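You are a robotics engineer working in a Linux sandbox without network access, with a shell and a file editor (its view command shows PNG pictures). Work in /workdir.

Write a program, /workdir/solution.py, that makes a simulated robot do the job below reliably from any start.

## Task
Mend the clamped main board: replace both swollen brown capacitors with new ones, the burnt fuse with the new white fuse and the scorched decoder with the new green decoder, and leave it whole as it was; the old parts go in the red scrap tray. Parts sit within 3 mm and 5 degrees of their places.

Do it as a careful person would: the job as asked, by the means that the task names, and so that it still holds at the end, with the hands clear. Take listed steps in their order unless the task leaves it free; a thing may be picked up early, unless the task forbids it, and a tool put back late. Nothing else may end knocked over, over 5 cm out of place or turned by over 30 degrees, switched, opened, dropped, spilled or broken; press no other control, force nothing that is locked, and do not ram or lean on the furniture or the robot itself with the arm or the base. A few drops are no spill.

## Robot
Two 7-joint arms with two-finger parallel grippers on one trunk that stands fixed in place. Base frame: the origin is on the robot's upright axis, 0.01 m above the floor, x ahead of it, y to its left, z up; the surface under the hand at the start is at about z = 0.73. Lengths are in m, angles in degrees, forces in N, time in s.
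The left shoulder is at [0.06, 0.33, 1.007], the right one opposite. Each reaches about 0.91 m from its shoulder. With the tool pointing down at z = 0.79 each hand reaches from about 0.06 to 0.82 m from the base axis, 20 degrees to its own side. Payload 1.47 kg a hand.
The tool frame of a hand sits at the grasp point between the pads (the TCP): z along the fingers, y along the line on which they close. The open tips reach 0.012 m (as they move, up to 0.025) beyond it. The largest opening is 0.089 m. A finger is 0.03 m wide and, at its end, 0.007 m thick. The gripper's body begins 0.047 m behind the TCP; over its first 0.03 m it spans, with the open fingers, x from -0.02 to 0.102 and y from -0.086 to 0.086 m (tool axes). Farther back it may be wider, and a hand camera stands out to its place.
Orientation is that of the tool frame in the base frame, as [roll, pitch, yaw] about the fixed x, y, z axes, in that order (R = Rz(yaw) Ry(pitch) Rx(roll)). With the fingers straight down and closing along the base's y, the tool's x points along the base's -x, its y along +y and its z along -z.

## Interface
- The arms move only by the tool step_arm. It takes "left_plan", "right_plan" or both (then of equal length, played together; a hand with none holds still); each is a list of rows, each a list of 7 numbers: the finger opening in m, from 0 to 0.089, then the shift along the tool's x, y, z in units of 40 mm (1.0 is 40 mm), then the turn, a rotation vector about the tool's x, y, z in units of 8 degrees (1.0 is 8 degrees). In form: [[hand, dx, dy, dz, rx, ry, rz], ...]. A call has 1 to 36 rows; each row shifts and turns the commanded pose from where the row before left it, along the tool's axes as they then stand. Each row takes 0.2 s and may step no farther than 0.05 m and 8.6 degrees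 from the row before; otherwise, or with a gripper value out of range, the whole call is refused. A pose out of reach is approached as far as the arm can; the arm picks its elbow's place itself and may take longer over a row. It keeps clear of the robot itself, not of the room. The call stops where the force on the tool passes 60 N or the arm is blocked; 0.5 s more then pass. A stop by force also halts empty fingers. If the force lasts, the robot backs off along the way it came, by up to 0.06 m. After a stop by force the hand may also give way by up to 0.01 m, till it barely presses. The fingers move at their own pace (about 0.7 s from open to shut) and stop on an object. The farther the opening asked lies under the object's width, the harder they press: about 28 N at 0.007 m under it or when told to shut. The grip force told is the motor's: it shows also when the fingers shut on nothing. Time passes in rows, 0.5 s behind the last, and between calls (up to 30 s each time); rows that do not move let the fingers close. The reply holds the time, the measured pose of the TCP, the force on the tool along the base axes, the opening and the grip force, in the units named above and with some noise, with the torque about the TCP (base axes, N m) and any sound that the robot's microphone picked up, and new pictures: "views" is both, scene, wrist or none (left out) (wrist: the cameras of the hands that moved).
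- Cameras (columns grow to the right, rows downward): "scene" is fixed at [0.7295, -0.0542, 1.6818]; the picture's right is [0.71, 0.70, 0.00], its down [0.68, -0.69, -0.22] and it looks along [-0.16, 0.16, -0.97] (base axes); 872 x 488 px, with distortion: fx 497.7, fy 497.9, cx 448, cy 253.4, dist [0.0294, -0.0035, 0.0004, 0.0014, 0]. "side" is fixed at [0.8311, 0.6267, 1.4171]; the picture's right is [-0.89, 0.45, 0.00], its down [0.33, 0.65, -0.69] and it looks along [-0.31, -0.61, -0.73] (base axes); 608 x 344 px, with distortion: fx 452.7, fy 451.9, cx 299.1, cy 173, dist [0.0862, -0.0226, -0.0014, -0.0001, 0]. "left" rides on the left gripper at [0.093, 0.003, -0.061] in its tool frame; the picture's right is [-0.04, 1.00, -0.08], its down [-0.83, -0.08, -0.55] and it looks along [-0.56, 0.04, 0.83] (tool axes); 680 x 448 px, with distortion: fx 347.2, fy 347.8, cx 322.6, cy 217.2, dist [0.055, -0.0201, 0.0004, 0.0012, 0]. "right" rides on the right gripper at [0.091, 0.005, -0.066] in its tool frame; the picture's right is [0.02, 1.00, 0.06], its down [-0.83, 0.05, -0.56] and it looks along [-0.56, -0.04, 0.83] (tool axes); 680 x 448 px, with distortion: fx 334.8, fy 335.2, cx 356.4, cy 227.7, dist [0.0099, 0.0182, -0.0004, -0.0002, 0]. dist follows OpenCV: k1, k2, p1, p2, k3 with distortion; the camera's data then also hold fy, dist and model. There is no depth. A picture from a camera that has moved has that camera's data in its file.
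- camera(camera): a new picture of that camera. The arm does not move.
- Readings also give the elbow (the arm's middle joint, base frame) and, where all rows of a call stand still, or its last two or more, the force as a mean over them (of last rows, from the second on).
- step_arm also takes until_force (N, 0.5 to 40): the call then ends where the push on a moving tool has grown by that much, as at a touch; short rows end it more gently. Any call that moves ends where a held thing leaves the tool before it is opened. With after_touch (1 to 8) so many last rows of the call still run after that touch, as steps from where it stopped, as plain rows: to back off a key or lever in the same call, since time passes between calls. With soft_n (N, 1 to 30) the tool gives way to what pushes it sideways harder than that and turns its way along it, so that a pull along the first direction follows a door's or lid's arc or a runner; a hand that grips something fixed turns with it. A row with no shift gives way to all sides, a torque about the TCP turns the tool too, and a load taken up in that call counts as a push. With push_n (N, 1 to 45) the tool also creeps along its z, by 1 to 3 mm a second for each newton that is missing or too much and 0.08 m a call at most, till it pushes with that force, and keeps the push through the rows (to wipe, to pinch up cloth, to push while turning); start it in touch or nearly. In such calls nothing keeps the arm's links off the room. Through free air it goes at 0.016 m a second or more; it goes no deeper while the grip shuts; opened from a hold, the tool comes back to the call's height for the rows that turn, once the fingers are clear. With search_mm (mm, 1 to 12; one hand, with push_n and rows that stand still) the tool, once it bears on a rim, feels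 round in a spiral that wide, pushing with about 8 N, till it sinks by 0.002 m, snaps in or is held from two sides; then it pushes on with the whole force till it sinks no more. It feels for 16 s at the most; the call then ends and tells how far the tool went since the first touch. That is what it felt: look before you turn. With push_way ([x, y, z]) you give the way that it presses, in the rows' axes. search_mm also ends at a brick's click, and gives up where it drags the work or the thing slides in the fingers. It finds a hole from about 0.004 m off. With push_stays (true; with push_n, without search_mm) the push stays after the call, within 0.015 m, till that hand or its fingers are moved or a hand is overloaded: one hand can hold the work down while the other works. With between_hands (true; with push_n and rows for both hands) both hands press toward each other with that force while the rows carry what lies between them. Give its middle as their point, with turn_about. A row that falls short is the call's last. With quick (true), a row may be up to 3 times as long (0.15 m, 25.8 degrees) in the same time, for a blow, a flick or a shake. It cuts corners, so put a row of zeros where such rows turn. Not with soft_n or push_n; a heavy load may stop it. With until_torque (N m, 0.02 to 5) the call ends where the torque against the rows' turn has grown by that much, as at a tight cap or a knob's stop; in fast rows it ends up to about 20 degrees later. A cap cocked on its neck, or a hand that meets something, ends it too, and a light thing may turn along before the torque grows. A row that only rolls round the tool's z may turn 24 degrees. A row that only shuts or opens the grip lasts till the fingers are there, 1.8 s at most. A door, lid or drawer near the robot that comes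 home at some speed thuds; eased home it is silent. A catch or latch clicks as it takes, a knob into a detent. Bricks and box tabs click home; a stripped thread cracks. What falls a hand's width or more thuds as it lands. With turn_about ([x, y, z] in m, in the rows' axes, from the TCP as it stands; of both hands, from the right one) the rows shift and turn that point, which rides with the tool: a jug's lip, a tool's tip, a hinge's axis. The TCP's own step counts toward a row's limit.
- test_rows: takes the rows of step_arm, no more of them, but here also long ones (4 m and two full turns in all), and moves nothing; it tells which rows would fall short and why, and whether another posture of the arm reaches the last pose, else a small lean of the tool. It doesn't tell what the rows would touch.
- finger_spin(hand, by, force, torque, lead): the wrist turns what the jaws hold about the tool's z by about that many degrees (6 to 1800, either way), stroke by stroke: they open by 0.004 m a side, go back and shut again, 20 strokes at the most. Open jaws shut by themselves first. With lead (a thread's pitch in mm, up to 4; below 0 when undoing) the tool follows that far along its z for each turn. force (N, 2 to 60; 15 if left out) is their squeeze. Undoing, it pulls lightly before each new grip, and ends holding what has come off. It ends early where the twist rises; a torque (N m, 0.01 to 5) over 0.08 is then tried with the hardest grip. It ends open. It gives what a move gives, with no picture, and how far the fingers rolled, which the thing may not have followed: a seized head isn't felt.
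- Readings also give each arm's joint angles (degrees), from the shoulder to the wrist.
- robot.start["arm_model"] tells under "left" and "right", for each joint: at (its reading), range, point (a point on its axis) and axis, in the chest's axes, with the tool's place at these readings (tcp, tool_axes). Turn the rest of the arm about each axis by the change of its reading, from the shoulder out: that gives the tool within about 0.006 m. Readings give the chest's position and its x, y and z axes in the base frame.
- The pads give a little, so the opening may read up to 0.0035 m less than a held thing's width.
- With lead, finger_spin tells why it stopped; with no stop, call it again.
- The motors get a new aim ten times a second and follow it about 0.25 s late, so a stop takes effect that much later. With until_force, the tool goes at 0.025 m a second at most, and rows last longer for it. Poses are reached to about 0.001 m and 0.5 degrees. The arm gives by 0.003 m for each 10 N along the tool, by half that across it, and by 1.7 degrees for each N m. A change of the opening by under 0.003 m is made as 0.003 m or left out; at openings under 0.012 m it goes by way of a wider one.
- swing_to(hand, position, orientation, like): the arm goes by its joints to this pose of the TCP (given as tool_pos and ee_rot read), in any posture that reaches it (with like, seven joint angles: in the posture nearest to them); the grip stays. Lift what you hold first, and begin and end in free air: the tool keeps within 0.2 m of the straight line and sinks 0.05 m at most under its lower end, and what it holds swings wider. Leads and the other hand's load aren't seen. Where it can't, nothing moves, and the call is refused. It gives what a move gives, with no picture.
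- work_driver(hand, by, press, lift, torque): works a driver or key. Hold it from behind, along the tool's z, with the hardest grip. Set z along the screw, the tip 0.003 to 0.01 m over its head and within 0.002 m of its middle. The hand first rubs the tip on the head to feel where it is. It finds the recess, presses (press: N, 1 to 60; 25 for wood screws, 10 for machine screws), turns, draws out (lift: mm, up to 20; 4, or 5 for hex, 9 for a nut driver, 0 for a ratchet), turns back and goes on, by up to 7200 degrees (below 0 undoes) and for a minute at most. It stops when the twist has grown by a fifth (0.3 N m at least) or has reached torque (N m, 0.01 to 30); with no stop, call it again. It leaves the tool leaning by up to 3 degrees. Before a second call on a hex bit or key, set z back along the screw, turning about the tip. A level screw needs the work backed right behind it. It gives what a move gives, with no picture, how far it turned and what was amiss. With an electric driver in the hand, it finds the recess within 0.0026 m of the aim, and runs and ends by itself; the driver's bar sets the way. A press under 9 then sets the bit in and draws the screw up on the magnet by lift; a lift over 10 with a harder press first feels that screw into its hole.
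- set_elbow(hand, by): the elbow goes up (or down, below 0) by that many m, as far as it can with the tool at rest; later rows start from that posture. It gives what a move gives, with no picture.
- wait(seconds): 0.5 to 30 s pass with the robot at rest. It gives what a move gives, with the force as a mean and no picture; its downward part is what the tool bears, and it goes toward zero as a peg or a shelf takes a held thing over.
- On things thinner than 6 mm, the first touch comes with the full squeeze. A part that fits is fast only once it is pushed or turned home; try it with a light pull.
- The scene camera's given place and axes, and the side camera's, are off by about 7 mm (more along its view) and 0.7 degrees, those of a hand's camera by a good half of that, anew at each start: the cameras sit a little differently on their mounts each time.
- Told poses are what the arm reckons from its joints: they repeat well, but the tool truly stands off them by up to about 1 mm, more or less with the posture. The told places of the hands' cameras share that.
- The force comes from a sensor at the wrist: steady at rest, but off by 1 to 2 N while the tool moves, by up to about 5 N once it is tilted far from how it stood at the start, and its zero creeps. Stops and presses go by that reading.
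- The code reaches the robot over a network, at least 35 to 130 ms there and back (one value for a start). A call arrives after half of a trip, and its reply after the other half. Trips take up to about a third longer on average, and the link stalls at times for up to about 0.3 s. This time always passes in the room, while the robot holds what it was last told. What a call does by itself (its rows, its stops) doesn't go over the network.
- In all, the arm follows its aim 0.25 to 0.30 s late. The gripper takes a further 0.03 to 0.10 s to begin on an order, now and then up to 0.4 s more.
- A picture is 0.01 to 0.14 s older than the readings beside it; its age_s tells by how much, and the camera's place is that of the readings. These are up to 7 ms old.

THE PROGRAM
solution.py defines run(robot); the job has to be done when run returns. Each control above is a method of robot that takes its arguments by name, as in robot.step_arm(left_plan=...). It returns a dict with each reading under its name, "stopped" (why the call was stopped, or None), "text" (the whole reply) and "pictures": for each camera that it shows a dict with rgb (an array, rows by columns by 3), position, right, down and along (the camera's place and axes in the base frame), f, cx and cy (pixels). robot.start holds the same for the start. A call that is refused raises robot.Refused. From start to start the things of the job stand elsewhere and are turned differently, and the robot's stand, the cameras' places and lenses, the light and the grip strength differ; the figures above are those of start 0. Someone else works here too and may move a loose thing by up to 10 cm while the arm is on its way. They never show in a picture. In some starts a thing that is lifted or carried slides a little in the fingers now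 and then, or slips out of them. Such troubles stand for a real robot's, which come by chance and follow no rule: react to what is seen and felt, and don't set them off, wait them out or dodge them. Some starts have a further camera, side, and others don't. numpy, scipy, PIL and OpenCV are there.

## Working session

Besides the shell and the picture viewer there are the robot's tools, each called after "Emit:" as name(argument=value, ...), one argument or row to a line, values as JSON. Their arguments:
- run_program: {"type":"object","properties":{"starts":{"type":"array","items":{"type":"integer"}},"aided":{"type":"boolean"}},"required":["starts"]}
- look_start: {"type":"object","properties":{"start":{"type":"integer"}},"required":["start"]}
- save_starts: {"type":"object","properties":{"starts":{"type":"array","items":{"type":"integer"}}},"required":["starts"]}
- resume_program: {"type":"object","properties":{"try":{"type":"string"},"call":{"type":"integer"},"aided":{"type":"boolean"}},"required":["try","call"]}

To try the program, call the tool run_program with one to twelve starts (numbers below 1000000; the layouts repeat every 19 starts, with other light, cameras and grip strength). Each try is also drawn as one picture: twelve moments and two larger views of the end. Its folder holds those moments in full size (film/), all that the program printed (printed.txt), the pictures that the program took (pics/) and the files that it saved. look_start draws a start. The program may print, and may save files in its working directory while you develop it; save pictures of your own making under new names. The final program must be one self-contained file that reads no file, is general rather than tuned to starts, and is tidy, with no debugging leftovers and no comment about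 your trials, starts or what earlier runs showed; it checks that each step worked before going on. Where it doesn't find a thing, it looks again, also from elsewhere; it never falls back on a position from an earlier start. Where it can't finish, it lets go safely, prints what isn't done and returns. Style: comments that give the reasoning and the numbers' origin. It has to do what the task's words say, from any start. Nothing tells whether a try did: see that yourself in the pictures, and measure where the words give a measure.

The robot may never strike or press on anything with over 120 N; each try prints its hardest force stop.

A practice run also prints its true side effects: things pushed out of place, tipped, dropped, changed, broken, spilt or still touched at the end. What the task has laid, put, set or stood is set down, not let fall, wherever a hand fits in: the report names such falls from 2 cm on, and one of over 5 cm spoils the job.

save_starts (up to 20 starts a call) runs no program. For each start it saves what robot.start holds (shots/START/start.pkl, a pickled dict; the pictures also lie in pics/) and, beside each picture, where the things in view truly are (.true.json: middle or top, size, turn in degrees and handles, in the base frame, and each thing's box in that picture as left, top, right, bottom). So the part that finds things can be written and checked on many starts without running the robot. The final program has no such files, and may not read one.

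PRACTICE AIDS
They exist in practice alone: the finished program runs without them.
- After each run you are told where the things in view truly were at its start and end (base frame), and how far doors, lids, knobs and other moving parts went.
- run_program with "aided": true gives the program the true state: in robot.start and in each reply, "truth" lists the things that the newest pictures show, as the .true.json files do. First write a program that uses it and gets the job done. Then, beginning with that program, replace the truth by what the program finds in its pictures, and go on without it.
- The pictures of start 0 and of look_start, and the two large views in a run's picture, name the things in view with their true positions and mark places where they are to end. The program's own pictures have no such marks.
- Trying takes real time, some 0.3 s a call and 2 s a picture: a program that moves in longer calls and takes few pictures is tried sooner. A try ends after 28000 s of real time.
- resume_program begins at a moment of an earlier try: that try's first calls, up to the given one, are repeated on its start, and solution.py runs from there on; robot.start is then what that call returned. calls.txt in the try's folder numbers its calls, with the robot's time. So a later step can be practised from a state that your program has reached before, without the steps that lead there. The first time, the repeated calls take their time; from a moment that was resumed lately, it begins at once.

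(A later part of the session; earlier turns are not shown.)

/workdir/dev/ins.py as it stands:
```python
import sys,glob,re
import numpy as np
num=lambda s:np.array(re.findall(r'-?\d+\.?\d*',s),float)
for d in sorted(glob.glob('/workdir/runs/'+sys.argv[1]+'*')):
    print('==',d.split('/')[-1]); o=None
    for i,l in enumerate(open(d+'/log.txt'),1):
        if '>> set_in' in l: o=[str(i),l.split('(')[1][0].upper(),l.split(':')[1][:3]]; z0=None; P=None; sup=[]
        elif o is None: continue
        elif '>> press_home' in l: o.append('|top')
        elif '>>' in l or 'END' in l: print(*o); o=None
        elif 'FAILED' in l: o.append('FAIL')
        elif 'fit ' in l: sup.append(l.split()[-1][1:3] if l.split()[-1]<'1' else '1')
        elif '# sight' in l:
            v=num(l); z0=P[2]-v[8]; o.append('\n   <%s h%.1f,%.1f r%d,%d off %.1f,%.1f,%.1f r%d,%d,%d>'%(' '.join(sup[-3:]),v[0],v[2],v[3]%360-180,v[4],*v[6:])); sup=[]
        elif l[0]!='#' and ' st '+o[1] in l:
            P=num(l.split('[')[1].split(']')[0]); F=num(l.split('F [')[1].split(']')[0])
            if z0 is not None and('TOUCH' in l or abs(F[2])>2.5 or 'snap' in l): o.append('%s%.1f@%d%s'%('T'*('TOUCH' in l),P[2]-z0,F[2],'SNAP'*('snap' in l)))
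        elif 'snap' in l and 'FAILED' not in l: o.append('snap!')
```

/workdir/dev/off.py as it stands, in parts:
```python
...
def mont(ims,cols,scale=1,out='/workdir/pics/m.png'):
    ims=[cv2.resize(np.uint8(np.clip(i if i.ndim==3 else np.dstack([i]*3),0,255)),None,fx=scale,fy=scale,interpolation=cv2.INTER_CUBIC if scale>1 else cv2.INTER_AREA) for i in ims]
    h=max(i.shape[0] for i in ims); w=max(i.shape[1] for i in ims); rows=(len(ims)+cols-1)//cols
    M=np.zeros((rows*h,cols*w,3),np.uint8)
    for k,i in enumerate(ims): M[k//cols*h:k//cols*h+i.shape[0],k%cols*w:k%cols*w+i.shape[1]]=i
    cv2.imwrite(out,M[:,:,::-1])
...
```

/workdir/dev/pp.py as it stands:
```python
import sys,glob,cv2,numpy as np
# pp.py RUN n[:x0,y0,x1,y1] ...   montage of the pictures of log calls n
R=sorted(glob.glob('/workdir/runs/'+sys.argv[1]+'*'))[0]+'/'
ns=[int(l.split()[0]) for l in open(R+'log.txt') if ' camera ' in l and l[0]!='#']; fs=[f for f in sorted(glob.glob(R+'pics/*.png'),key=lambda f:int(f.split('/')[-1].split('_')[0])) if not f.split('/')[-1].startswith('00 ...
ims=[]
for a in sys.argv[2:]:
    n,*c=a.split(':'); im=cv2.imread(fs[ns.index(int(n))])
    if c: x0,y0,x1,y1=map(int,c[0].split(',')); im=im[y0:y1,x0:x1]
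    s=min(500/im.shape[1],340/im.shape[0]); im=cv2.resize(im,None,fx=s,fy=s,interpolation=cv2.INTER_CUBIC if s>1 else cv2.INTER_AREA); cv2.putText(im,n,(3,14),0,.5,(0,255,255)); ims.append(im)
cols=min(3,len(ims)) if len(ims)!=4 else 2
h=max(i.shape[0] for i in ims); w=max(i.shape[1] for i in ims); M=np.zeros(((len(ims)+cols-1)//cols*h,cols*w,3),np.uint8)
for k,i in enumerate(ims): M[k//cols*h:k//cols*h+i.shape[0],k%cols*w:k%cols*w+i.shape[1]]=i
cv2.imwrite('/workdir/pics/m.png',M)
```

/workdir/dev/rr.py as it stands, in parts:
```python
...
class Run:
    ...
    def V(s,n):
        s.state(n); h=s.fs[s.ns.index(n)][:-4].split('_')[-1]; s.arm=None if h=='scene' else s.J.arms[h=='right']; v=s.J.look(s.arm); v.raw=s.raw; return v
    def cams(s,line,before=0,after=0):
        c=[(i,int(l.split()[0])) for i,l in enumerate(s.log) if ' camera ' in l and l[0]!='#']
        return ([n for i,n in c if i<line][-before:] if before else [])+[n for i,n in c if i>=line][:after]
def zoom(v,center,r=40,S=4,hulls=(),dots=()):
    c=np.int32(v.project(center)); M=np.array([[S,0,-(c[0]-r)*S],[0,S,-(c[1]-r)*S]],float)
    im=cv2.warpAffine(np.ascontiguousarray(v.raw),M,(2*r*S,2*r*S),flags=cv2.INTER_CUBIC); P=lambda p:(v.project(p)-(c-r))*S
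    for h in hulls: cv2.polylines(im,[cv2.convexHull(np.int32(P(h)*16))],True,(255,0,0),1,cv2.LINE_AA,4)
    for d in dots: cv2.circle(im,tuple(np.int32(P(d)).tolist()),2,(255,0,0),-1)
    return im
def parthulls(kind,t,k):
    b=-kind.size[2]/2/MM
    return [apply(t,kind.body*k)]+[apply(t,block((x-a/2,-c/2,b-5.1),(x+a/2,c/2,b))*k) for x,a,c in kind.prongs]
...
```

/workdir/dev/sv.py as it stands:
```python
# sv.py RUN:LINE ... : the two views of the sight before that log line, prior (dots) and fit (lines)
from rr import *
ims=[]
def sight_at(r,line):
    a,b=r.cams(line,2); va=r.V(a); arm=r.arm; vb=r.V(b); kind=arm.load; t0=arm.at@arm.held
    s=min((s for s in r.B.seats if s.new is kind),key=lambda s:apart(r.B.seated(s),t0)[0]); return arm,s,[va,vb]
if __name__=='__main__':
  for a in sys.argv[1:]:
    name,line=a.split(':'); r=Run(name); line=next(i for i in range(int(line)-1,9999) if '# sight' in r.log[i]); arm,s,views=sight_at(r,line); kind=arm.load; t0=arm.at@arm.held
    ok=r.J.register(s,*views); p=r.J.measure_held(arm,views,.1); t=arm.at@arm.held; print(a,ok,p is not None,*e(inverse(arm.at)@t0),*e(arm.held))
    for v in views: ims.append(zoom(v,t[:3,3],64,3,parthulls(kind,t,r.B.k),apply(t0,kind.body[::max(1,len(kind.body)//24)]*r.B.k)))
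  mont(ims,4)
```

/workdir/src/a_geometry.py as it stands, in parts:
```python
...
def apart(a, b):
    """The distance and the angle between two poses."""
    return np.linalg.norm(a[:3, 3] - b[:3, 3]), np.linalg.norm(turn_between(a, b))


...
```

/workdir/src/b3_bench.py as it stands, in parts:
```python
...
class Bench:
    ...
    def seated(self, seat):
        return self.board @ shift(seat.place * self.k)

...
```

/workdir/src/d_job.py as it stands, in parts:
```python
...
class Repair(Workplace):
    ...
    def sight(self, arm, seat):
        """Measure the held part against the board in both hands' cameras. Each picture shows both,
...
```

Emit:
run_program(
  starts=[13,14,15,16,17,18],
)

```text
start 13: the program ran to its end; ended at 1323 s after 889 calls; force stops 0; side effects: none; picture: runs/020_start13/film.png
truly, at the start (base frame, m): clamped main board middle [0.603, -0.03, 0.764], turned -85.0 degrees; new blue capacitor middle [0.732, -0.025, 0.749], turned -3.0 degrees; new blue capacitor middle [0.737, 0.26, 0.749], turned -114.0 degrees; new white fuse middle [0.573, 0.216, 0.749], turned -166.0 degrees; new green decoder middle [0.546, 0.146, 0.75], turned -126.0 degrees; tin shield cover middle [0.624, -0.075, 0.788], turned -85.0 degrees; swollen brown capacitor middle [0.571, 0.032, 0.789], turned -85.0 degrees; swollen brown capacitor middle [0.627, 0.037, 0.789], turned -85.0 degrees; burnt fuse middle [0.566, -0.031, 0.78], turned -85.0 degrees; red scrap tray top [0.632, -0.276, 0.75], turned -90.0 degrees; slate work mat middle [0.607, -0.036, 0.747], turned -90.0 degrees
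truly, at the end (base frame, m): clamped main board middle [0.602, -0.03, 0.764], turned -86.0 degrees; new blue capacitor middle [0.627, 0.037, 0.79], turned -85.0 degrees; new blue capacitor middle [0.57, 0.032, 0.79], turned -87.0 degrees; new white fuse middle [0.565, -0.03, 0.78], turned 94.0 degrees; new green decoder middle [0.624, -0.075, 0.786], turned -86.0 degrees; tin shield cover middle [0.624, -0.075, 0.788], turned -85.0 degrees; swollen brown capacitor middle [0.625, -0.281, 0.765], turned -102.0 degrees; swollen brown capacitor middle [0.654, -0.274, 0.76], turned -77.0 degrees; burnt fuse middle [0.614, -0.248, 0.753], turned -85.0 degrees; scorched decoder middle [0.634, -0.312, 0.754], turned -88.0 degrees; red scrap tray top [0.632, -0.276, 0.75], turned -90.0 degrees; blue cloth middle [0.583, -0.547, 0.759], its own corners [[0.713, -0.596, 0.739], [0.668, -0.52, 0.739], [0.519, -0.484, 0.739], [0.452, -0.628, 0.76]], 28% lying open; red scrap tray middle [0.632, -0.276, 0.76], turned -90.0 degrees
Trouble: the new capacitor has slipped away
Trouble: the left hand missed the new decoder
Trouble: the new decoder did not go in
The board is mended.

start 14: the program ran to its end; ended at 1009 s after 629 calls; force stops 0; side effects: none; picture: runs/020_start14/film.png
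truly, at the start (base frame, m): clamped main board middle [0.606, 0.003, 0.764], turned -90.0 degrees; new blue capacitor middle [0.723, 0.043, 0.748], turned -144.0 degrees; new blue capacitor middle [0.711, 0.106, 0.748], turned -88.0 degrees; new white fuse middle [0.542, 0.214, 0.748], turned 148.0 degrees; new green decoder middle [0.471, 0.037, 0.746], turned 9.0 degrees; tin shield cover middle [0.623, -0.044, 0.787], turned -90.0 degrees; swollen brown capacitor middle [0.579, 0.067, 0.789], turned -90.0 degrees; swollen brown capacitor middle [0.636, 0.067, 0.789], turned -90.0 degrees; burnt fuse middle [0.569, 0.005, 0.779], turned -90.0 degrees; red scrap tray top [0.604, -0.255, 0.749], turned -91.0 degrees; red scrap tray middle [0.604, -0.255, 0.759], turned -91.0 degrees; slate work mat middle [0.584, -0.015, 0.747], turned -91.0 degrees; blue cloth middle [0.549, -0.525, 0.758], its own corners [[0.678, -0.577, 0.738], [0.634, -0.501, 0.738], [0.487, -0.461, 0.738], [0.417, -0.603, 0.759]], 28% lying open
truly, at the end (base frame, m): clamped main board middle [0.605, 0.003, 0.764], turned -90.0 degrees; new blue capacitor middle [0.578, 0.067, 0.789], turned -91.0 degrees; new blue capacitor middle [0.635, 0.068, 0.789], turned -90.0 degrees; new white fuse middle [0.568, 0.006, 0.779], turned 90.0 degrees; new green decoder middle [0.623, -0.044, 0.785], turned -91.0 degrees; tin shield cover middle [0.623, -0.044, 0.787], turned -90.0 degrees; swollen brown capacitor middle [0.587, -0.294, 0.76], turned -18.0 degrees; swollen brown capacitor middle [0.59, -0.235, 0.76], turned -144.0 degrees; burnt fuse middle [0.601, -0.255, 0.752], turned -124.0 degrees; scorched decoder middle [0.633, -0.271, 0.753], turned -101.0 degrees; red scrap tray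 top [0.604, -0.255, 0.749], turned -91.0 degrees; blue cloth middle [0.549, -0.525, 0.758], its own corners [[0.678, -0.577, 0.738], [0.634, -0.501, 0.738], [0.487, -0.461, 0.738], [0.417, -0.603, 0.759]], 28% lying open; red scrap tray middle [0.604, -0.255, 0.759], turned -91.0 degrees
The board is mended.

start 15: the program ran to its end; ended at 914 s after 607 calls; force stops 0; side effects: none; picture: runs/020_start15/film.png
truly, at the start (base frame, m): clamped main board middle [0.583, 0.027, 0.775], turned -93.0 degrees; new blue capacitor middle [0.72, -0.042, 0.759], turned -4.0 degrees; new blue capacitor middle [0.713, 0.046, 0.759], turned -109.0 degrees; new white fuse middle [0.558, 0.344, 0.759], turned -77.0 degrees; new green decoder middle [0.47, 0.223, 0.756], turned 38.0 degrees; tin shield cover middle [0.599, -0.021, 0.799], turned -93.0 degrees; swollen brown capacitor middle [0.558, 0.095, 0.801], turned -93.0 degrees; swollen brown capacitor middle [0.616, 0.092, 0.801], turned -93.0 degrees; burnt fuse middle [0.545, 0.031, 0.791], turned -93.0 degrees; red scrap tray top [0.607, -0.182, 0.76], turned -92.0 degrees; slate work mat middle [0.591, 0.064, 0.758], turned -92.0 degrees; red scrap tray middle [0.607, -0.182, 0.769], turned -92.0 degrees
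truly, at the end (base frame, m): clamped main board middle [0.583, 0.028, 0.775], turned -93.0 degrees; new blue capacitor middle [0.558, 0.095, 0.801], turned -93.0 degrees; new blue capacitor middle [0.616, 0.092, 0.8], turned -93.0 degrees; new white fuse middle [0.545, 0.032, 0.791], turned -93.0 degrees; new green decoder middle [0.469, 0.223, 0.756], turned 38.0 degrees; tin shield cover middle [0.447, -0.144, 0.77], turned 135.0 degrees; swollen brown capacitor middle [0.619, -0.166, 0.771], turned -108.0 degrees; swollen brown capacitor middle [0.621, -0.207, 0.771], turned -155.0 degrees; burnt fuse middle [0.584, -0.212, 0.763], turned -93.0 degrees; scorched decoder middle [0.598, -0.021, 0.797], turned -93.0 degrees; red scrap tray top [0.607, -0.182, 0.76], turned -92.0 degrees; blue cloth middle [0.569, -0.451, 0.769], its own corners [[0.699, -0.499, 0.749], [0.653, -0.424, 0.749], [0.504, -0.389, 0.749], [0.438, -0.533, 0.77]], 28% lying open; red scrap tray middle [0.607, -0.182, 0.769], turned -92.0 degrees
Trouble: the left camera's pictures of the board do not agree
Trouble: the left camera's pictures of the board do not agree
Trouble: the left camera's pictures of the board do not agree
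Trouble: the left camera's pictures of the board do not agree
Trouble: the new capacitor has slipped away
Trouble: the shield cover has slipped away
etch_new
    arm = self.fetch(kind, self.find(kind), ready)
                           ~~~~~~~~~^^^^^^
  File "solution.py", line 1463, in find
    return self.find_cover()
           ~~~~~~~~~~~~~~~^^
  File "solution.py", line 2014, in g
    if L.fails>MAXFAIL: raise RuntimeError('too many failures')
                        ^^^^^^^^^^^^^^^^^^^^^^^^^^^^^^^^^^^^^^^
RuntimeError: too many failures

start 16: the program ran to its end; ended at 910 s after 588 calls; force stops 0; side effects: none; picture: runs/020_start16/film.png
truly, at the start (base frame, m): clamped main board middle [0.57, -0.094, 0.775], turned -95.0 degrees; new blue capacitor middle [0.573, 0.071, 0.767], turned 11.0 degrees; new blue capacitor middle [0.724, 0.2, 0.759], turned 64.0 degrees; new white fuse middle [0.54, 0.206, 0.759], turned -148.0 degrees; new green decoder middle [0.484, 0.118, 0.76], turned 87.0 degrees; tin shield cover middle [0.583, -0.144, 0.799], turned -95.0 degrees; swollen brown capacitor middle [0.547, -0.026, 0.8], turned -95.0 degrees; swollen brown capacitor middle [0.605, -0.031, 0.8], turned -95.0 degrees; burnt fuse middle [0.532, -0.089, 0.791], turned -95.0 degrees; red scrap tray top [0.6, -0.299, 0.76], turned -90.0 degrees; red scrap tray middle [0.6, -0.299, 0.771], turned -90.0 degrees; slate work mat middle [0.577, -0.054, 0.757], turned -90.0 degrees
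truly, at the end (base frame, m): clamped main board middle [0.569, -0.094, 0.775], turned -95.0 degrees; new blue capacitor middle [0.604, -0.031, 0.801], turned -95.0 degrees; new blue capacitor middle [0.547, -0.026, 0.801], turned -95.0 degrees; new white fuse middle [0.531, -0.088, 0.791], turned -95.0 degrees; new green decoder middle [0.583, -0.143, 0.797], turned -95.0 degrees; tin shield cover middle [0.583, -0.143, 0.799], turned -95.0 degrees; swollen brown capacitor middle [0.575, -0.342, 0.771], turned 34.0 degrees; swollen brown capacitor middle [0.633, -0.314, 0.771], turned -116.0 degrees; burnt fuse middle [0.566, -0.264, 0.763], turned -134.0 degrees; scorched decoder middle [0.6, -0.296, 0.764], turned -40.0 degrees; red scrap tray top [0.6, -0.299, 0.76], turned -90.0 degrees; blue cloth middle [0.542, -0.552, 0.769], its own corners [[0.672, -0.602, 0.749], [0.628, -0.526, 0.749], [0.479, -0.488, 0.749], [0.41, -0.631, 0.77]], 28% lying open; red scrap tray middle [0.6, -0.299, 0.771], turned -90.0 degrees
The board is mended.

start 17: the program ran to its end; ended at 969 s after 658 calls; force stops 0; side effects: none; picture: runs/020_start17/film.png
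truly, at the start (base frame, m): clamped main board middle [0.616, -0.162, 0.771], turned -92.0 degrees; new blue capacitor middle [0.651, -0.038, 0.763], turned 85.0 degrees; new blue capacitor middle [0.778, 0.006, 0.755], turned -168.0 degrees; new white fuse middle [0.72, 0.166, 0.755], turned -33.0 degrees; new green decoder middle [0.491, 0.01, 0.748], turned 56.0 degrees; tin shield cover middle [0.632, -0.21, 0.795], turned -92.0 degrees; swollen brown capacitor middle [0.591, -0.095, 0.796], turned -92.0 degrees; swollen brown capacitor middle [0.648, -0.097, 0.796], turned -92.0 degrees; burnt fuse middle [0.578, -0.158, 0.787], turned -92.0 degrees; red scrap tray top [0.627, -0.365, 0.757], turned -94.0 degrees; slate work mat middle [0.619, -0.121, 0.754], turned -94.0 degrees; red scrap tray middle [0.627, -0.365, 0.767], turned -94.0 degrees
truly, at the end (base frame, m): clamped main board middle [0.615, -0.161, 0.771], turned -92.0 degrees; new blue capacitor middle [0.647, -0.096, 0.796], turned -92.0 degrees; new blue capacitor middle [0.589, -0.094, 0.796], turned -92.0 degrees; new white fuse middle [0.577, -0.157, 0.787], turned -92.0 degrees; new green decoder middle [0.631, -0.209, 0.793], turned -91.0 degrees; tin shield cover middle [0.631, -0.209, 0.795], turned -92.0 degrees; swollen brown capacitor middle [0.608, -0.342, 0.775], turned -132.0 degrees; swollen brown capacitor middle [0.654, -0.359, 0.768], turned -76.0 degrees; burnt fuse middle [0.612, -0.391, 0.76], turned -92.0 degrees; scorched decoder middle [0.63, -0.402, 0.761], turned -94.0 degrees; red scrap tray top [0.627, -0.364, 0.757], turned -94.0 degrees; red scrap tray middle [0.627, -0.364, 0.767], turned -94.0 degrees; blue cloth middle [0.56, -0.628, 0.765], its own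 corners [[0.686, -0.686, 0.745], [0.646, -0.608, 0.745], [0.5, -0.561, 0.745], [0.423, -0.7, 0.766]], 28% lying open; slate work mat middle [0.619, -0.12, 0.754], turned -94.0 degrees
The board is mended.

start 18: the program ran to its end; ended at 987 s after 655 calls; force stops 0; side effects: none; picture: runs/020_start18/film.png
truly, at the start (base frame, m): clamped main board middle [0.644, 0.017, 0.763], turned -86.0 degrees; new blue capacitor middle [0.634, 0.28, 0.755], turned 76.0 degrees; new blue capacitor middle [0.736, 0.137, 0.755], turned 131.0 degrees; new white fuse middle [0.594, 0.267, 0.748], turned -119.0 degrees; new green decoder middle [0.5, 0.223, 0.741], turned 100.0 degrees; tin shield cover middle [0.665, -0.028, 0.786], turned -86.0 degrees; swollen brown capacitor middle [0.613, 0.078, 0.787], turned -86.0 degrees; swollen brown capacitor middle [0.668, 0.082, 0.787], turned -86.0 degrees; burnt fuse middle [0.608, 0.016, 0.778], turned -86.0 degrees; red scrap tray top [0.705, -0.213, 0.749], turned -83.0 degrees; slate work mat middle [0.654, 0.017, 0.746], turned -83.0 degrees; red scrap tray middle [0.705, -0.213, 0.759], turned -83.0 degrees
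truly, at the end (base frame, m): clamped main board middle [0.643, 0.017, 0.763], turned -85.0 degrees; new blue capacitor middle [0.612, 0.077, 0.788], turned -86.0 degrees; new blue capacitor middle [0.667, 0.082, 0.787], turned -84.0 degrees; new white fuse middle [0.607, 0.016, 0.778], turned -85.0 degrees; new green decoder middle [0.664, -0.027, 0.784], turned -86.0 degrees; tin shield cover middle [0.664, -0.027, 0.786], turned -86.0 degrees; swollen brown capacitor middle [0.708, -0.186, 0.759], turned -105.0 degrees; swollen brown capacitor middle [0.673, -0.223, 0.759], turned 59.0 degrees; burnt fuse middle [0.723, -0.238, 0.752], turned -174.0 degrees; scorched decoder middle [0.723, -0.23, 0.765], turned -86.0 degrees; red scrap tray top [0.705, -0.212, 0.749], turned -83.0 degrees; blue cloth middle [0.69, -0.493, 0.758], its own corners [[0.824, -0.527, 0.738], [0.771, -0.457, 0.738], [0.619, -0.438, 0.738], [0.569, -0.589, 0.759]], 28% lying open; red scrap tray middle [0.705, -0.212, 0.759], turned -83.0 degrees
Trouble: the fingers met something beside the new fuse
Trouble: the fingers met something beside the new fuse
Trouble: the fingers met something beside the new fuse
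The board is mended.
```

```bash
cd /workdir; grep -n "FAILED\|SHORT" runs/020*/log.txt | cut -c10-170; for r in runs/020*; do echo $r $(grep "fit calibrate" $r/log.txt | awk '{print $NF}'); done; W=170 ./lg 020_start15 1 45 | grep calib
```

```text
start13/log.txt:468:# FAILED in press_home the new capacitor has slipped away
start13/log.txt:910:# FAILED in pick_up the left hand missed the new decoder
start13/log.txt:1318:# FAILED in set_in the new decoder did not go in
start15/log.txt:24:# FAILED in calibrate the left camera's pictures of the board do not agree
start15/log.txt:48:# FAILED in calibrate the left camera's pictures of the board do not agree
start15/log.txt:72:# FAILED in calibrate the left camera's pictures of the board do not agree
start15/log.txt:96:# FAILED in calibrate the left camera's pictures of the board do not agree
start15/log.txt:404:# FAILED in press_home the new capacitor has slipped away
start15/log.txt:849:# FAILED in set_aside the shield cover has slipped away
start15/log.txt:853:# FAILED in find_cover a place could not be viewed
start18/log.txt:493:# FAILED in pick_up the fingers met something beside the new fuse
start18/log.txt:523:# FAILED in pick_up the fingers met something beside the new fuse
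start18/log.txt:553:# FAILED in pick_up the fingers met something beside the new fuse
runs/020_start13 0.82 0.69 0.80 0.79
runs/020_start14 0.73 0.74 0.54 0.60
runs/020_start15 0.76 0.24 0.74 0.27 0.83 0.11 0.77 0.24 0.80 0.76 0.86 0.71
runs/020_start16 0.59 0.64 0.88 0.83
runs/020_start17 0.93 0.69 0.86 0.79
runs/020_start18 0.82 0.77 0.88 0.72
22:# fit calibrate [-3.1 -6.1 -6.5 0.1 0 0.1] 0.76
23:# fit calibrate [0.4 -0.6 0.2 -0.3 -0.2 0 0.2 2.3 10.7 0.2 -0.1] 0.24
24:# FAILED in calibrate the left camera's pictures of the board do not agree
```

```bash
cd /workdir; python dev/ins.py 020 | cut -c1-170
```

```text
== 020_start13
254 L cap 
   <.3 1 1 h-1.1,26.2 r1,0 off -0.3,-0.7,13.7 r0,0,1> T4.9@0 4.9@2 4.7@3 4.3@4 3.2@6 1.0@7 0.0@13SNAP 0.1@4
418 L cap 
   <.8 .9 .9 h0.5,25.7 r0,0 off -0.3,-0.9,13.7 r1,0,0> T6.9@0 5.9@3 4.7@7 4.7@12 4.2@15 1.7@18 -1.5@19 -1.5@7 
   <.4 .3 .9 h1.2,20.4 r6,5 off -1.8,-3.1,4.0 r6,-4,3> |top FAIL
535 R cap 
   <.8 .9 1 h0.5,25.6 r1,0 off 0.3,-0.7,13.7 r1,0,0> T6.6@0 5.6@2 4.5@6 3.1@9 2.4@14 -1.4@13SNAP -1.5@4
708 L fus 
   <.6 .5 .6 h-13.8,23.6 r0,-40 off 0.1,0.2,15.6 r0,0,0> T3.5@0 3.5@3 3.5@3 3.5@5 3.1@8 2.5@12 0.8@12SNAP -0.2@4
961 R dec 
   <.6 .6 .6 h-2.1,26.1 r1,18 off 1.5,-0.8,11.2 r0,-18,-1> T5.3@0 5.3@2 5.0@4 5.0@4 5.0@7 5.0@13 4.9@16 4.9@20 5.0@23 5.2@8 
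   <.7 .5 .6 h-2.3,26.0 r-1,15 off 1.0,-0.4,5.8 r-1,3,2> 
   <.7 .6 .6 h-2.8,26.8 r1,18 off 1.1,0.4,18.2 r1,0,2> T5.3@0 5.3@4 5.3@5 5.3@9 5.2@11 5.2@16 5.2@19 5.1@23 4.8@7 
   <.7 .7 .9 h-3.2,27.2 r-2,19 off -0.3,0.1,5.8 r-3,-1,0> 
   <.7 .6 .6 h-2.2,26.4 r1,22 off -1.2,-0.9,19.3 r0,-3,0> T5.5@0 5.5@3 5.5@3 5.5@4 5.5@8 5.5@12 5.5@15 5.5@6 
   <.7 .7 .9 h-2.3,26.4 r0,21 off 0.4,-0.6,5.9 r-1,1,0> 
   <.6 .5 .5 h-1.9,25.9 r1,22 off -0.0,-0.7,19.4 r1,0,0> T6.3@0 6.3@2 6.2@5 6.2@9 6.2@12 6.2@16 6.1@3 
   <.8 .8 .8 h-2.5,26.4 r0,22 off -0.0,-0.2,5.7 r-2,0,0> 
   <.7 .5 .6 h-2.6,26.8 r0,22 off -0.5,0.5,18.9 r-1,0,0> T5.5@0 5.5@4 5.2@4 5.2@8 5.2@11 5.3@16 5.2@5 
   <1 .9 .8 h-2.2,26.4 r0,22 off -1.4,-0.5,5.8 r-1,-1,0> 
   <.7 .5 .5 h-2.6,26.7 r0,21 off -1.1,0.4,18.7 r0,0,0> T5.6@0 5.5@4 5.5@4 5.5@7 5.5@11 5.3@16 5.4@6 
   <.7 .8 .9 h-1.5,24.3 r1,9 off 0.6,-0.2,7.9 r0,13,0> FAIL
1385 R dec 
   <.6 .6 .6 h0.6,24.5 r-1,-9 off 0.1,-0.4,12.7 r-1,9,0> T1.6@1 1.4@3 1.2@5 1.2@8 0.4@12 0.1@14 -1.3@17 -3.7@19SNAP -3.9@6
1463 R cov 
   <.7 .5 .9 h-0.2,19.7 r0,0 off -0.3,-0.4,14.5 r0,0,0> T3.5@0 0.4@6 -0.7@10SNAP -0.7@4
== 020_start14
254 L cap 
   <.3 1 1 h-0.1,26.1 r0,0 off -0.5,0.2,13.6 r0,0,0> T6.4@0 5.1@2 4.1@5 2.5@8 -0.7@9SNAP -0.6@3
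381 R cap 
   <.7 1 .9 h-1.3,26.5 r-1,1 off 0.0,-1.5,13.9 r-1,-1,0> T6.1@1 6.0@3 5.8@5 5.2@6 4.7@12 3.4@14 2.8@18 -0.5@19SNAP -0.8@8
562 L fus 
   <.7 .5 .5 h-14.9,25.1 r0,41 off -0.2,0.1,13.5 r0,-1,-179> T1.9@0 1.9@2 1.8@2 1.7@3 1.3@7 1.3@11 -0.3@12 -2.3@15SNAP -2.1@4
811 L dec 
   <.2 .4 .9 h1.0,25.8 r0,0 off 0.8,0.4,12.8 r0,1,0> T0.9@0 0.8@4 0.8@7 0.8@11 0.7@14 0.5@18 -0.2@20SNAP -0.4@10 -0.4@2
878 R cov 
   <1 .6 1 h0.1,19.6 r0,0 off 0.2,-0.1,15.4 r0,1,0> T0.5@0 0.6@2 0.6@3 0.5@7 0.4@12 0.3@15 0.2@18 -0.3@23 0.4@7 0.6@2 
   <1 .6 .9 h0.2,19.4 r0,0 off 0.1,0.3,0.6 r0,0,0> |top T22.3@0 22.4@4 22.1@10 21.9@16 21.4@22 21.0@28SNAP 21.2@11 21.1@4
== 020_start15
352 L cap 
   <.7 1 .9 h-0.7,26.3 r0,-1 off 0.3,-0.9,14.0 r0,0,1> T5.9@0 5.9@2 5.0@4 4.6@7 4.5@12 4.5@15 4.8@19 4.8@25 4.6@8 
   <.7 1 .9 h-0.8,26.2 r0,-1 off 0.2,0.2,4.7 r-1,0,0> |top FAIL
501 L cap 
   <.7 1 .9 h0.6,27.9 r0,0 off 1.0,-0.1,12.7 r0,0,0> T7.1@0 5.6@4 5.1@5 4.1@11 3.1@12 2.4@18 -0.7@17SNAP -0.7@7
642 L cap 
   <.5 .9 1 h-2.0,27.6 r-1,-1 off -0.8,-2.3,12.9 r-1,1,0> T7.2@0 6.1@2 5.9@3 4.8@6 3.6@10 2.5@15 -0.1@14SNAP
769 L fus 
   <.8 .7 .9 h-15.3,25.0 r0,40 off -0.1,-0.6,13.2 r0,0,-180> T1.9@0 1.9@3 1.9@3 1.8@7 0.8@11 0.7@16 -1.0@16SNAP
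== 020_start16
252 L cap 
   <.6 1 .9 h0.6,26.1 r0,0 off -0.2,0.2,14.1 r0,0,0> T1.8@0 0.6@1SNAP
336 R cap 
   <.8 .9 .8 h-0.6,26.4 r1,0 off -0.0,-0.5,14.1 r1,0,0> T1.2@-2SNAP
521 R fus 
   <.7 .7 .8 h-13.8,21.6 r-1,25 off 0.3,0.1,16.8 r0,15,1> T7.7@0 7.7@3 7.6@3 7.5@5 5.4@6 3.8@8 3.3@15 1.5@17SNAP 1.3@3
733 R dec 
   <1 .7 .9 h0.2,24.3 r0,0 off -0.3,0.1,13.8 r0,0,0> T1.5@0 1.5@3 1.4@3 1.4@6 1.3@8 1.2@12 0.9@17 0.0@18SNAP 0.0@5 0.0@2
793 R cov 
   <1 .5 .9 h-0.4,18.5 r0,0 off 0.7,-0.1,15.1 r0,0,0> T0.9@0 0.8@3 0.6@4 0.6@5 0.5@8 0.5@11 0.6@16 0.3@19 -0.8@23SNAP -0.8@5 -0.8@3
== 020_start17
260 R cap 
   <.7 .7 .9 h0.2,26.7 r-1,1 off 0.1,-0.4,13.4 r-1,-1,0> T6.7@0 5.4@3 4.7@6 4.4@10 4.0@15 2.6@16 1.8@22 1.8@6 1.8@3 
   <.4 .4 .8 h0.0,27.1 r-1,1 off 0.1,0.5,1.8 r0,0,0> |top T15.9@0 15.7@6 15.6@11 15.8@15 15.7@22 12.7@30SNAP 13.1@12 13.1@3
421 L cap 
   <.9 1 1 h-0.2,26.4 r1,1 off -0.2,-0.5,13.9 r0,-1,1> T6.8@0 5.8@4 5.0@6 4.5@10 2.9@13 2.4@17 -0.5@18SNAP -0.9@8 -0.8@3
557 L fus 
   <.7 .5 .5 h-11.9,19.7 r2,40 off -0.6,-0.1,18.4 r0,0,-180> T9.1@0 9.1@3 9.1@4 8.4@7 6.0@7 5.3@13 4.6@17 3.2@19SNAP 2.9@10 3.0@4
825 R dec 
   <.4 .5 .8 h-0.7,27.4 r-1,-1 off 0.6,0.3,9.5 r-1,1,-1> T0.5@1 0.4@4 0.3@4 0.4@4 0.2@9 0.1@13 -0.1@16 -0.5@20 -1.0@23SNAP -0.8@8
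892 R cov 
   <.5 .7 .8 h0.6,24.6 r0,0 off 1.9,-0.2,14.1 r0,0,0> T0.6@1 0.5@3 0.5@5 0.4@8 0.3@12 0.1@18 -0.3@18 -1.1@23SNAP -1.1@6
== 020_start18
261 L cap 
   <.8 1 .9 h-1.0,24.5 r0,0 off -0.7,0.1,14.3 r0,0,0> T5.6@0 5.6@3 5.6@4 5.0@7 4.6@10 4.2@13 3.0@19 1.1@20 0.8@9 0.9@2 
   <.7 1 1 h-1.1,23.4 r1,1 off -0.4,-0.5,2.2 r1,-1,1> |top T18.7@1 18.9@4 18.7@10 18.6@14 18.4@21 15.6@30SNAP 15.4@12 15.5@5
374 R cap 
   <.8 .9 .9 h-0.3,24.3 r-9,5 off 0.4,0.3,14.4 r0,-1,0> T6.8@-1 6.1@3 5.6@3 4.4@9 3.9@12 0.7@13SNAP 0.7@6 0.7@3
626 R fus 
   <.7 .3 .6 h-14.5,21.2 r-1,-39 off 0.1,0.3,16.0 r0,0,179> T3.8@0 3.8@3 3.4@6 3.2@10 1.8@12 -0.1@15SNAP -0.1@5
870 R dec 
   <.7 .9 .9 h0.5,23.0 r0,1 off -1.0,-0.2,14.8 r0,0,0> T1.5@0 1.4@2 1.3@4 0.2@4SNAP
929 R cov 
   <.8 .8 .8 h-0.4,18.7 r0,0 off 0.2,-0.1,15.2 r0,0,0> T0.5@0 0.1@2 0.1@4 -0.1@8 -0.2@9 -0.9@13SNAP -0.9@7
```

```bash
cd /workdir; W=130 ./lg 020_start15 1 24 a | grep -v " st "; W=130 ./lg 020_start15 97 130 | grep calib; W=200 ./lg 020_start15 836 853 a; python dev/pp.py 020_start15 $(grep " camera " runs/020_start15/log.txt | head -7 | tail -6| cut -d' ' -f1)
```

```text
1:# >> survey ()
2:1 3.3 sw L 0 [349.6 380.1 969.7] F [0.1 -0.1 0.3] w 88.8 [-9 -35 0 148 0 67 -9] 
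3:2 6.7 sw R 0 [350 -379.9 970.3] F [-0.2 0 -0.2] w 88.8 [-8 -35 -1 147 0 67 -9] 
4:3 camera scene
5:4 9 sw L 0 [497.5 53 939.5] F [-0.1 -0.1 0] w 88.8 [29 -4 2 142 -5 8 6] 
6:5 camera left
8:7 13.9 sw L 0 [585.2 88.5 879.3] F [0 -0.2 0] w 20 [12 29 1 96 37 65 -117] 
9:8 camera left
11:10 17.5 sw L 0 [558 21.1 887.8] F [-0.1 0 0] w 50 [31 23 0 100 3 52 -32] 
12:11 camera left
14:13 21.2 sw L 0 [493.4 51 864.5] F [-0.2 -0.2 0] w 88.8 [35 10 0 150 6 -26 -2] 
15:14 camera left
17:16 24.7 sw L 0 [556.3 5.2 887.1] F [0.1 0 0.1] w 19.6 [34 22 0 103 -7 46 38] 
18:17 camera left
20:19 28.5 sw L 0 [544.8 -40.9 879.4] F [-0.1 -0.2 0.1] w 88.8 [49 35 -1 86 -35 68 114] 
21:20 camera left
22:# fit calibrate [-3.1 -6.1 -6.5 0.1 0 0.1] 0.76
23:# fit calibrate [0.4 -0.6 0.2 -0.3 -0.2 0 0.2 2.3 10.7 0.2 -0.1] 0.24
24:# FAILED in calibrate the left camera's pictures of the board do not agree
118:# fit calibrate [-3 -6.1 -6.3 0.1 0 0.1] 0.80
119:# fit calibrate [0.3 -0.4 0.1 -0.2 -0.2 -0.1 -7.3 6.5 10.7 0.2 0] 0.76
120:# calibrate T([582.9 27 780.7] [0 0 -93]) 1.3208
836:594 896.1 st R 1 [597.8 -28.2 820.3] F [-2.6 -1.7 -4.3] w 42 
837:595 896.9 st R 1 [597.8 -28.2 820.3] F [-1.2 0.4 -5.8] w 42 
838:596 897.7 st R 1 [597.8 -28.2 820.3] F [-1 -1.5 -10.2] w 42 
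839:597 898.5 st R 1 [597.8 -28.2 820.3] F [-2 -1.6 -12.9] w 42 
840:598 900.1 st R 1 [598.6 -28.7 824.9] F [-0.4 -0.1 -0.3] w 42 pop
841:599 902.7 st R 6 [597.9 -28.7 864.4] F [-0.5 -0.1 -0.7] w 42 
842:600 903.5 st L 1 [582.7 32.7 805.3] F [-2.8 4 4.4] w 0 
843:601 904.2 st L 1 [582.8 32.9 805.3] F [-0.9 1.7 2.2] w 0 
844:602 905.9 st L 4 [582.4 32.2 869.2] F [0.1 0.7 -0.2] w 0 
845:603 908 sw L 0 [349.6 380.4 970.1] F [0.1 0.8 -0.3] w 0 [-9 -35 0 148 0 67 -9] 
846:# >> set_aside (right -0.17)
847:604 909.3 st R 2 [598.1 -27.8 883.7] F [-0.2 0 -0.5] w 42 
848:605 912.3 sw R 0 [389.9 -174.3 944.6] F [-0.2 -0.2 -0.1] w 0 [25 -29 0 152 0 42 1] stopped (right hand): the held thing left the tool thud
849:# FAILED in set_aside the shield cover has slipped away
850:# >> let_go ()
851:606 913.9 sw R 0 [350.4 -380.2 969.6] F [-0.4 0.1 -0.2] w 0 [-9 -35 0 148 0 67 -9] 
852:# >> uncover (seat:cover)
853:# FAILED in find_cover a place could not be viewed
```

View /workdir/pics/m.png

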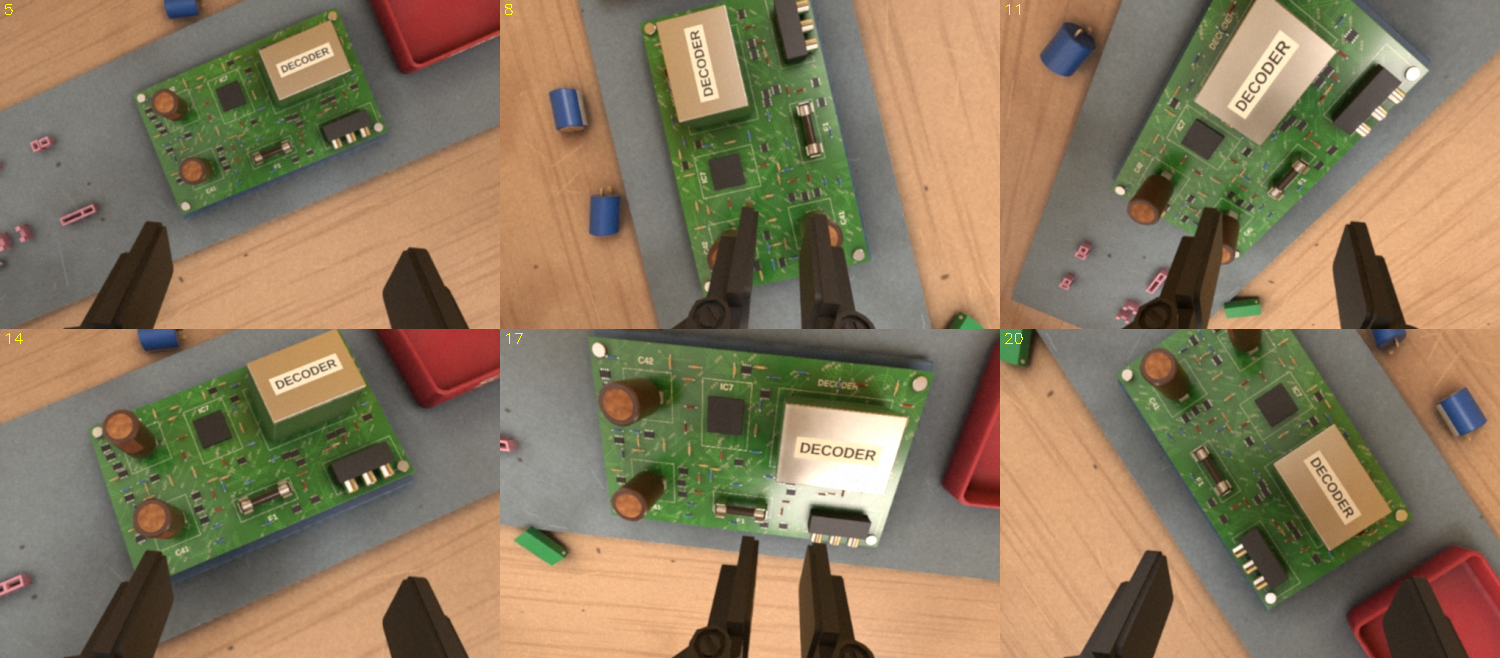

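```bash
cd /workdir; ls runs/020_start15/film | tail -4; cd dev; cat > a6.py <<'E'
from sv import *
r=Run('020_start15'); fs=sorted(glob.glob(r.R+'film/*')); 
for f in fs[-2:]:
    im=cv2.imread(f)[:,:,::-1]; print(im.shape); ims.append(cv2.resize(im,None,fx=750/im.shape[1],fy=750/im.shape[1],interpolation=cv2.INTER_AREA))
n=r.cams(next(i for i,l in enumerate(r.log) if '>> uncover' in l),1)[0]; ims.append(r.V(n).raw)
mont(ims,2)
E
python a6.py
```

```text
08_579s.png
09_678s.png
10_793s.png
11_914s.png
(400, 640, 3)
(400, 640, 3)
```

View /workdir/pics/m.png

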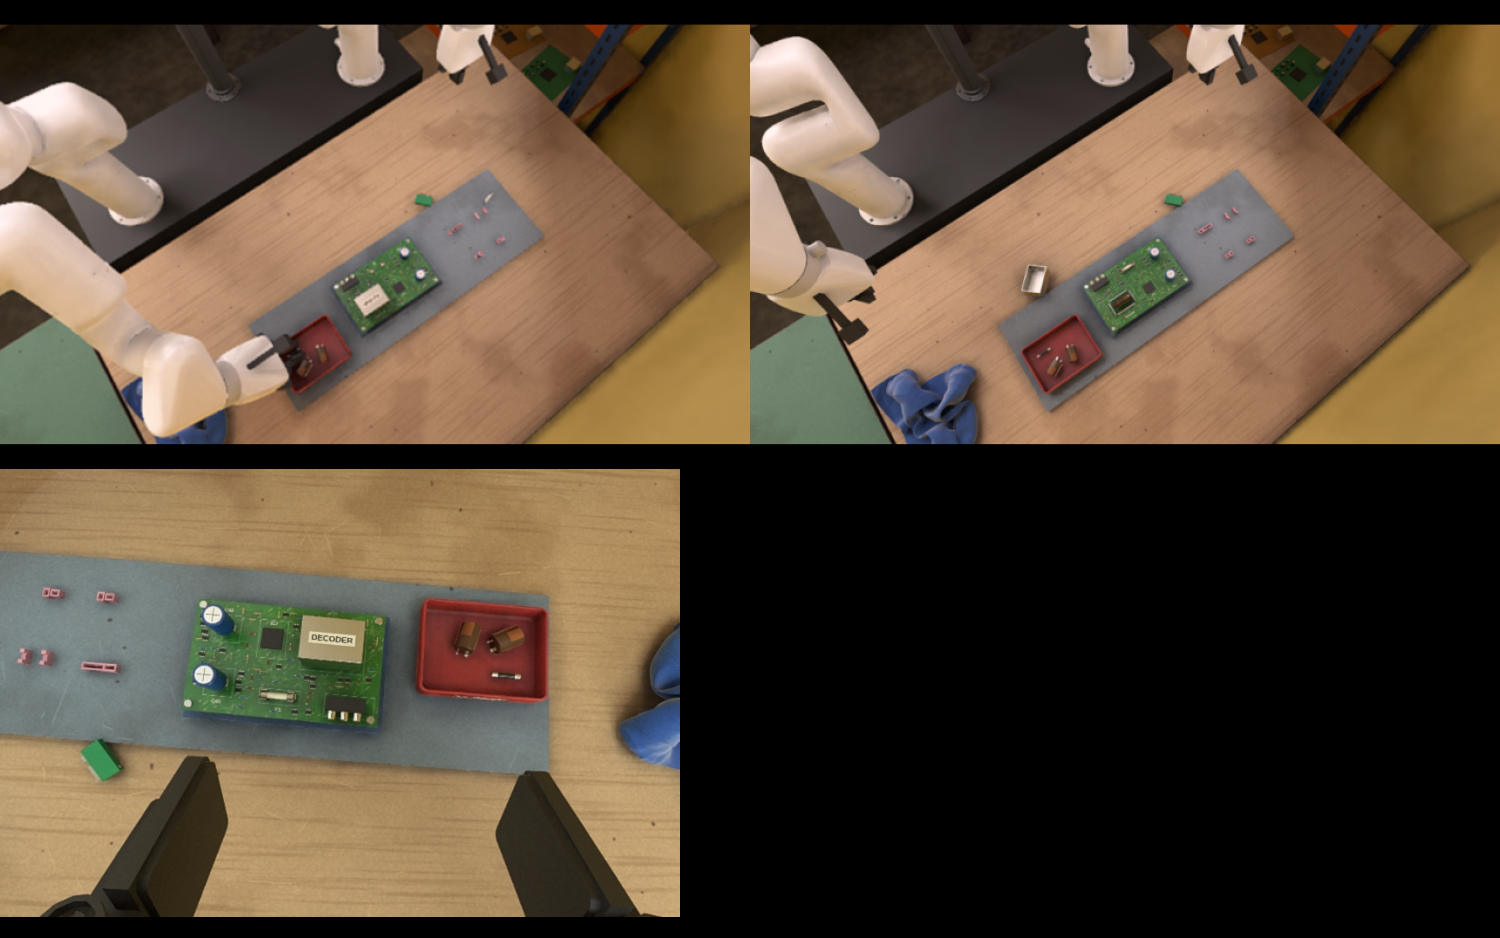

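```bash
cd /workdir/dev; cat > sv.py <<'E'
# sv.py RUN:LINE[:N] ... : the two views of the N sights after that log line, with the logged fit
from rr import *
import re
ims=[]
def sight_at(r,line):
    a,b=r.cams(line,2); va=r.V(a); arm=r.arm; vb=r.V(b); kind=arm.load; t0=arm.at@arm.held
    s=min((s for s in r.B.seats if s.new is kind),key=lambda s:apart(r.B.seated(s),t0)[0]); return arm,s,[va,vb]
if __name__=='__main__':
  for a in sys.argv[1:]:
    name,line,*n=a.split(':'); r=Run(name)
    for line in [i for i in range(int(line)-1,len(r.log)) if '# sight' in r.log[i]][:int((n or [1])[0])]:
        arm,s,views=sight_at(r,line); it=iter(views); r.J.look=lambda a:next(it); r.J.sight(arm,s); del r.J.look; t=arm.at@arm.held
        for v in views: ims.append(zoom(v,t[:3,3]-.008*Z,48,4,parthulls(arm.load,t,r.B.k)))
  mont(ims,4)
E
python sv.py 020_start15:352:2 020_start13:418:2 020_start13:961:2
```

```text
(no output)
```

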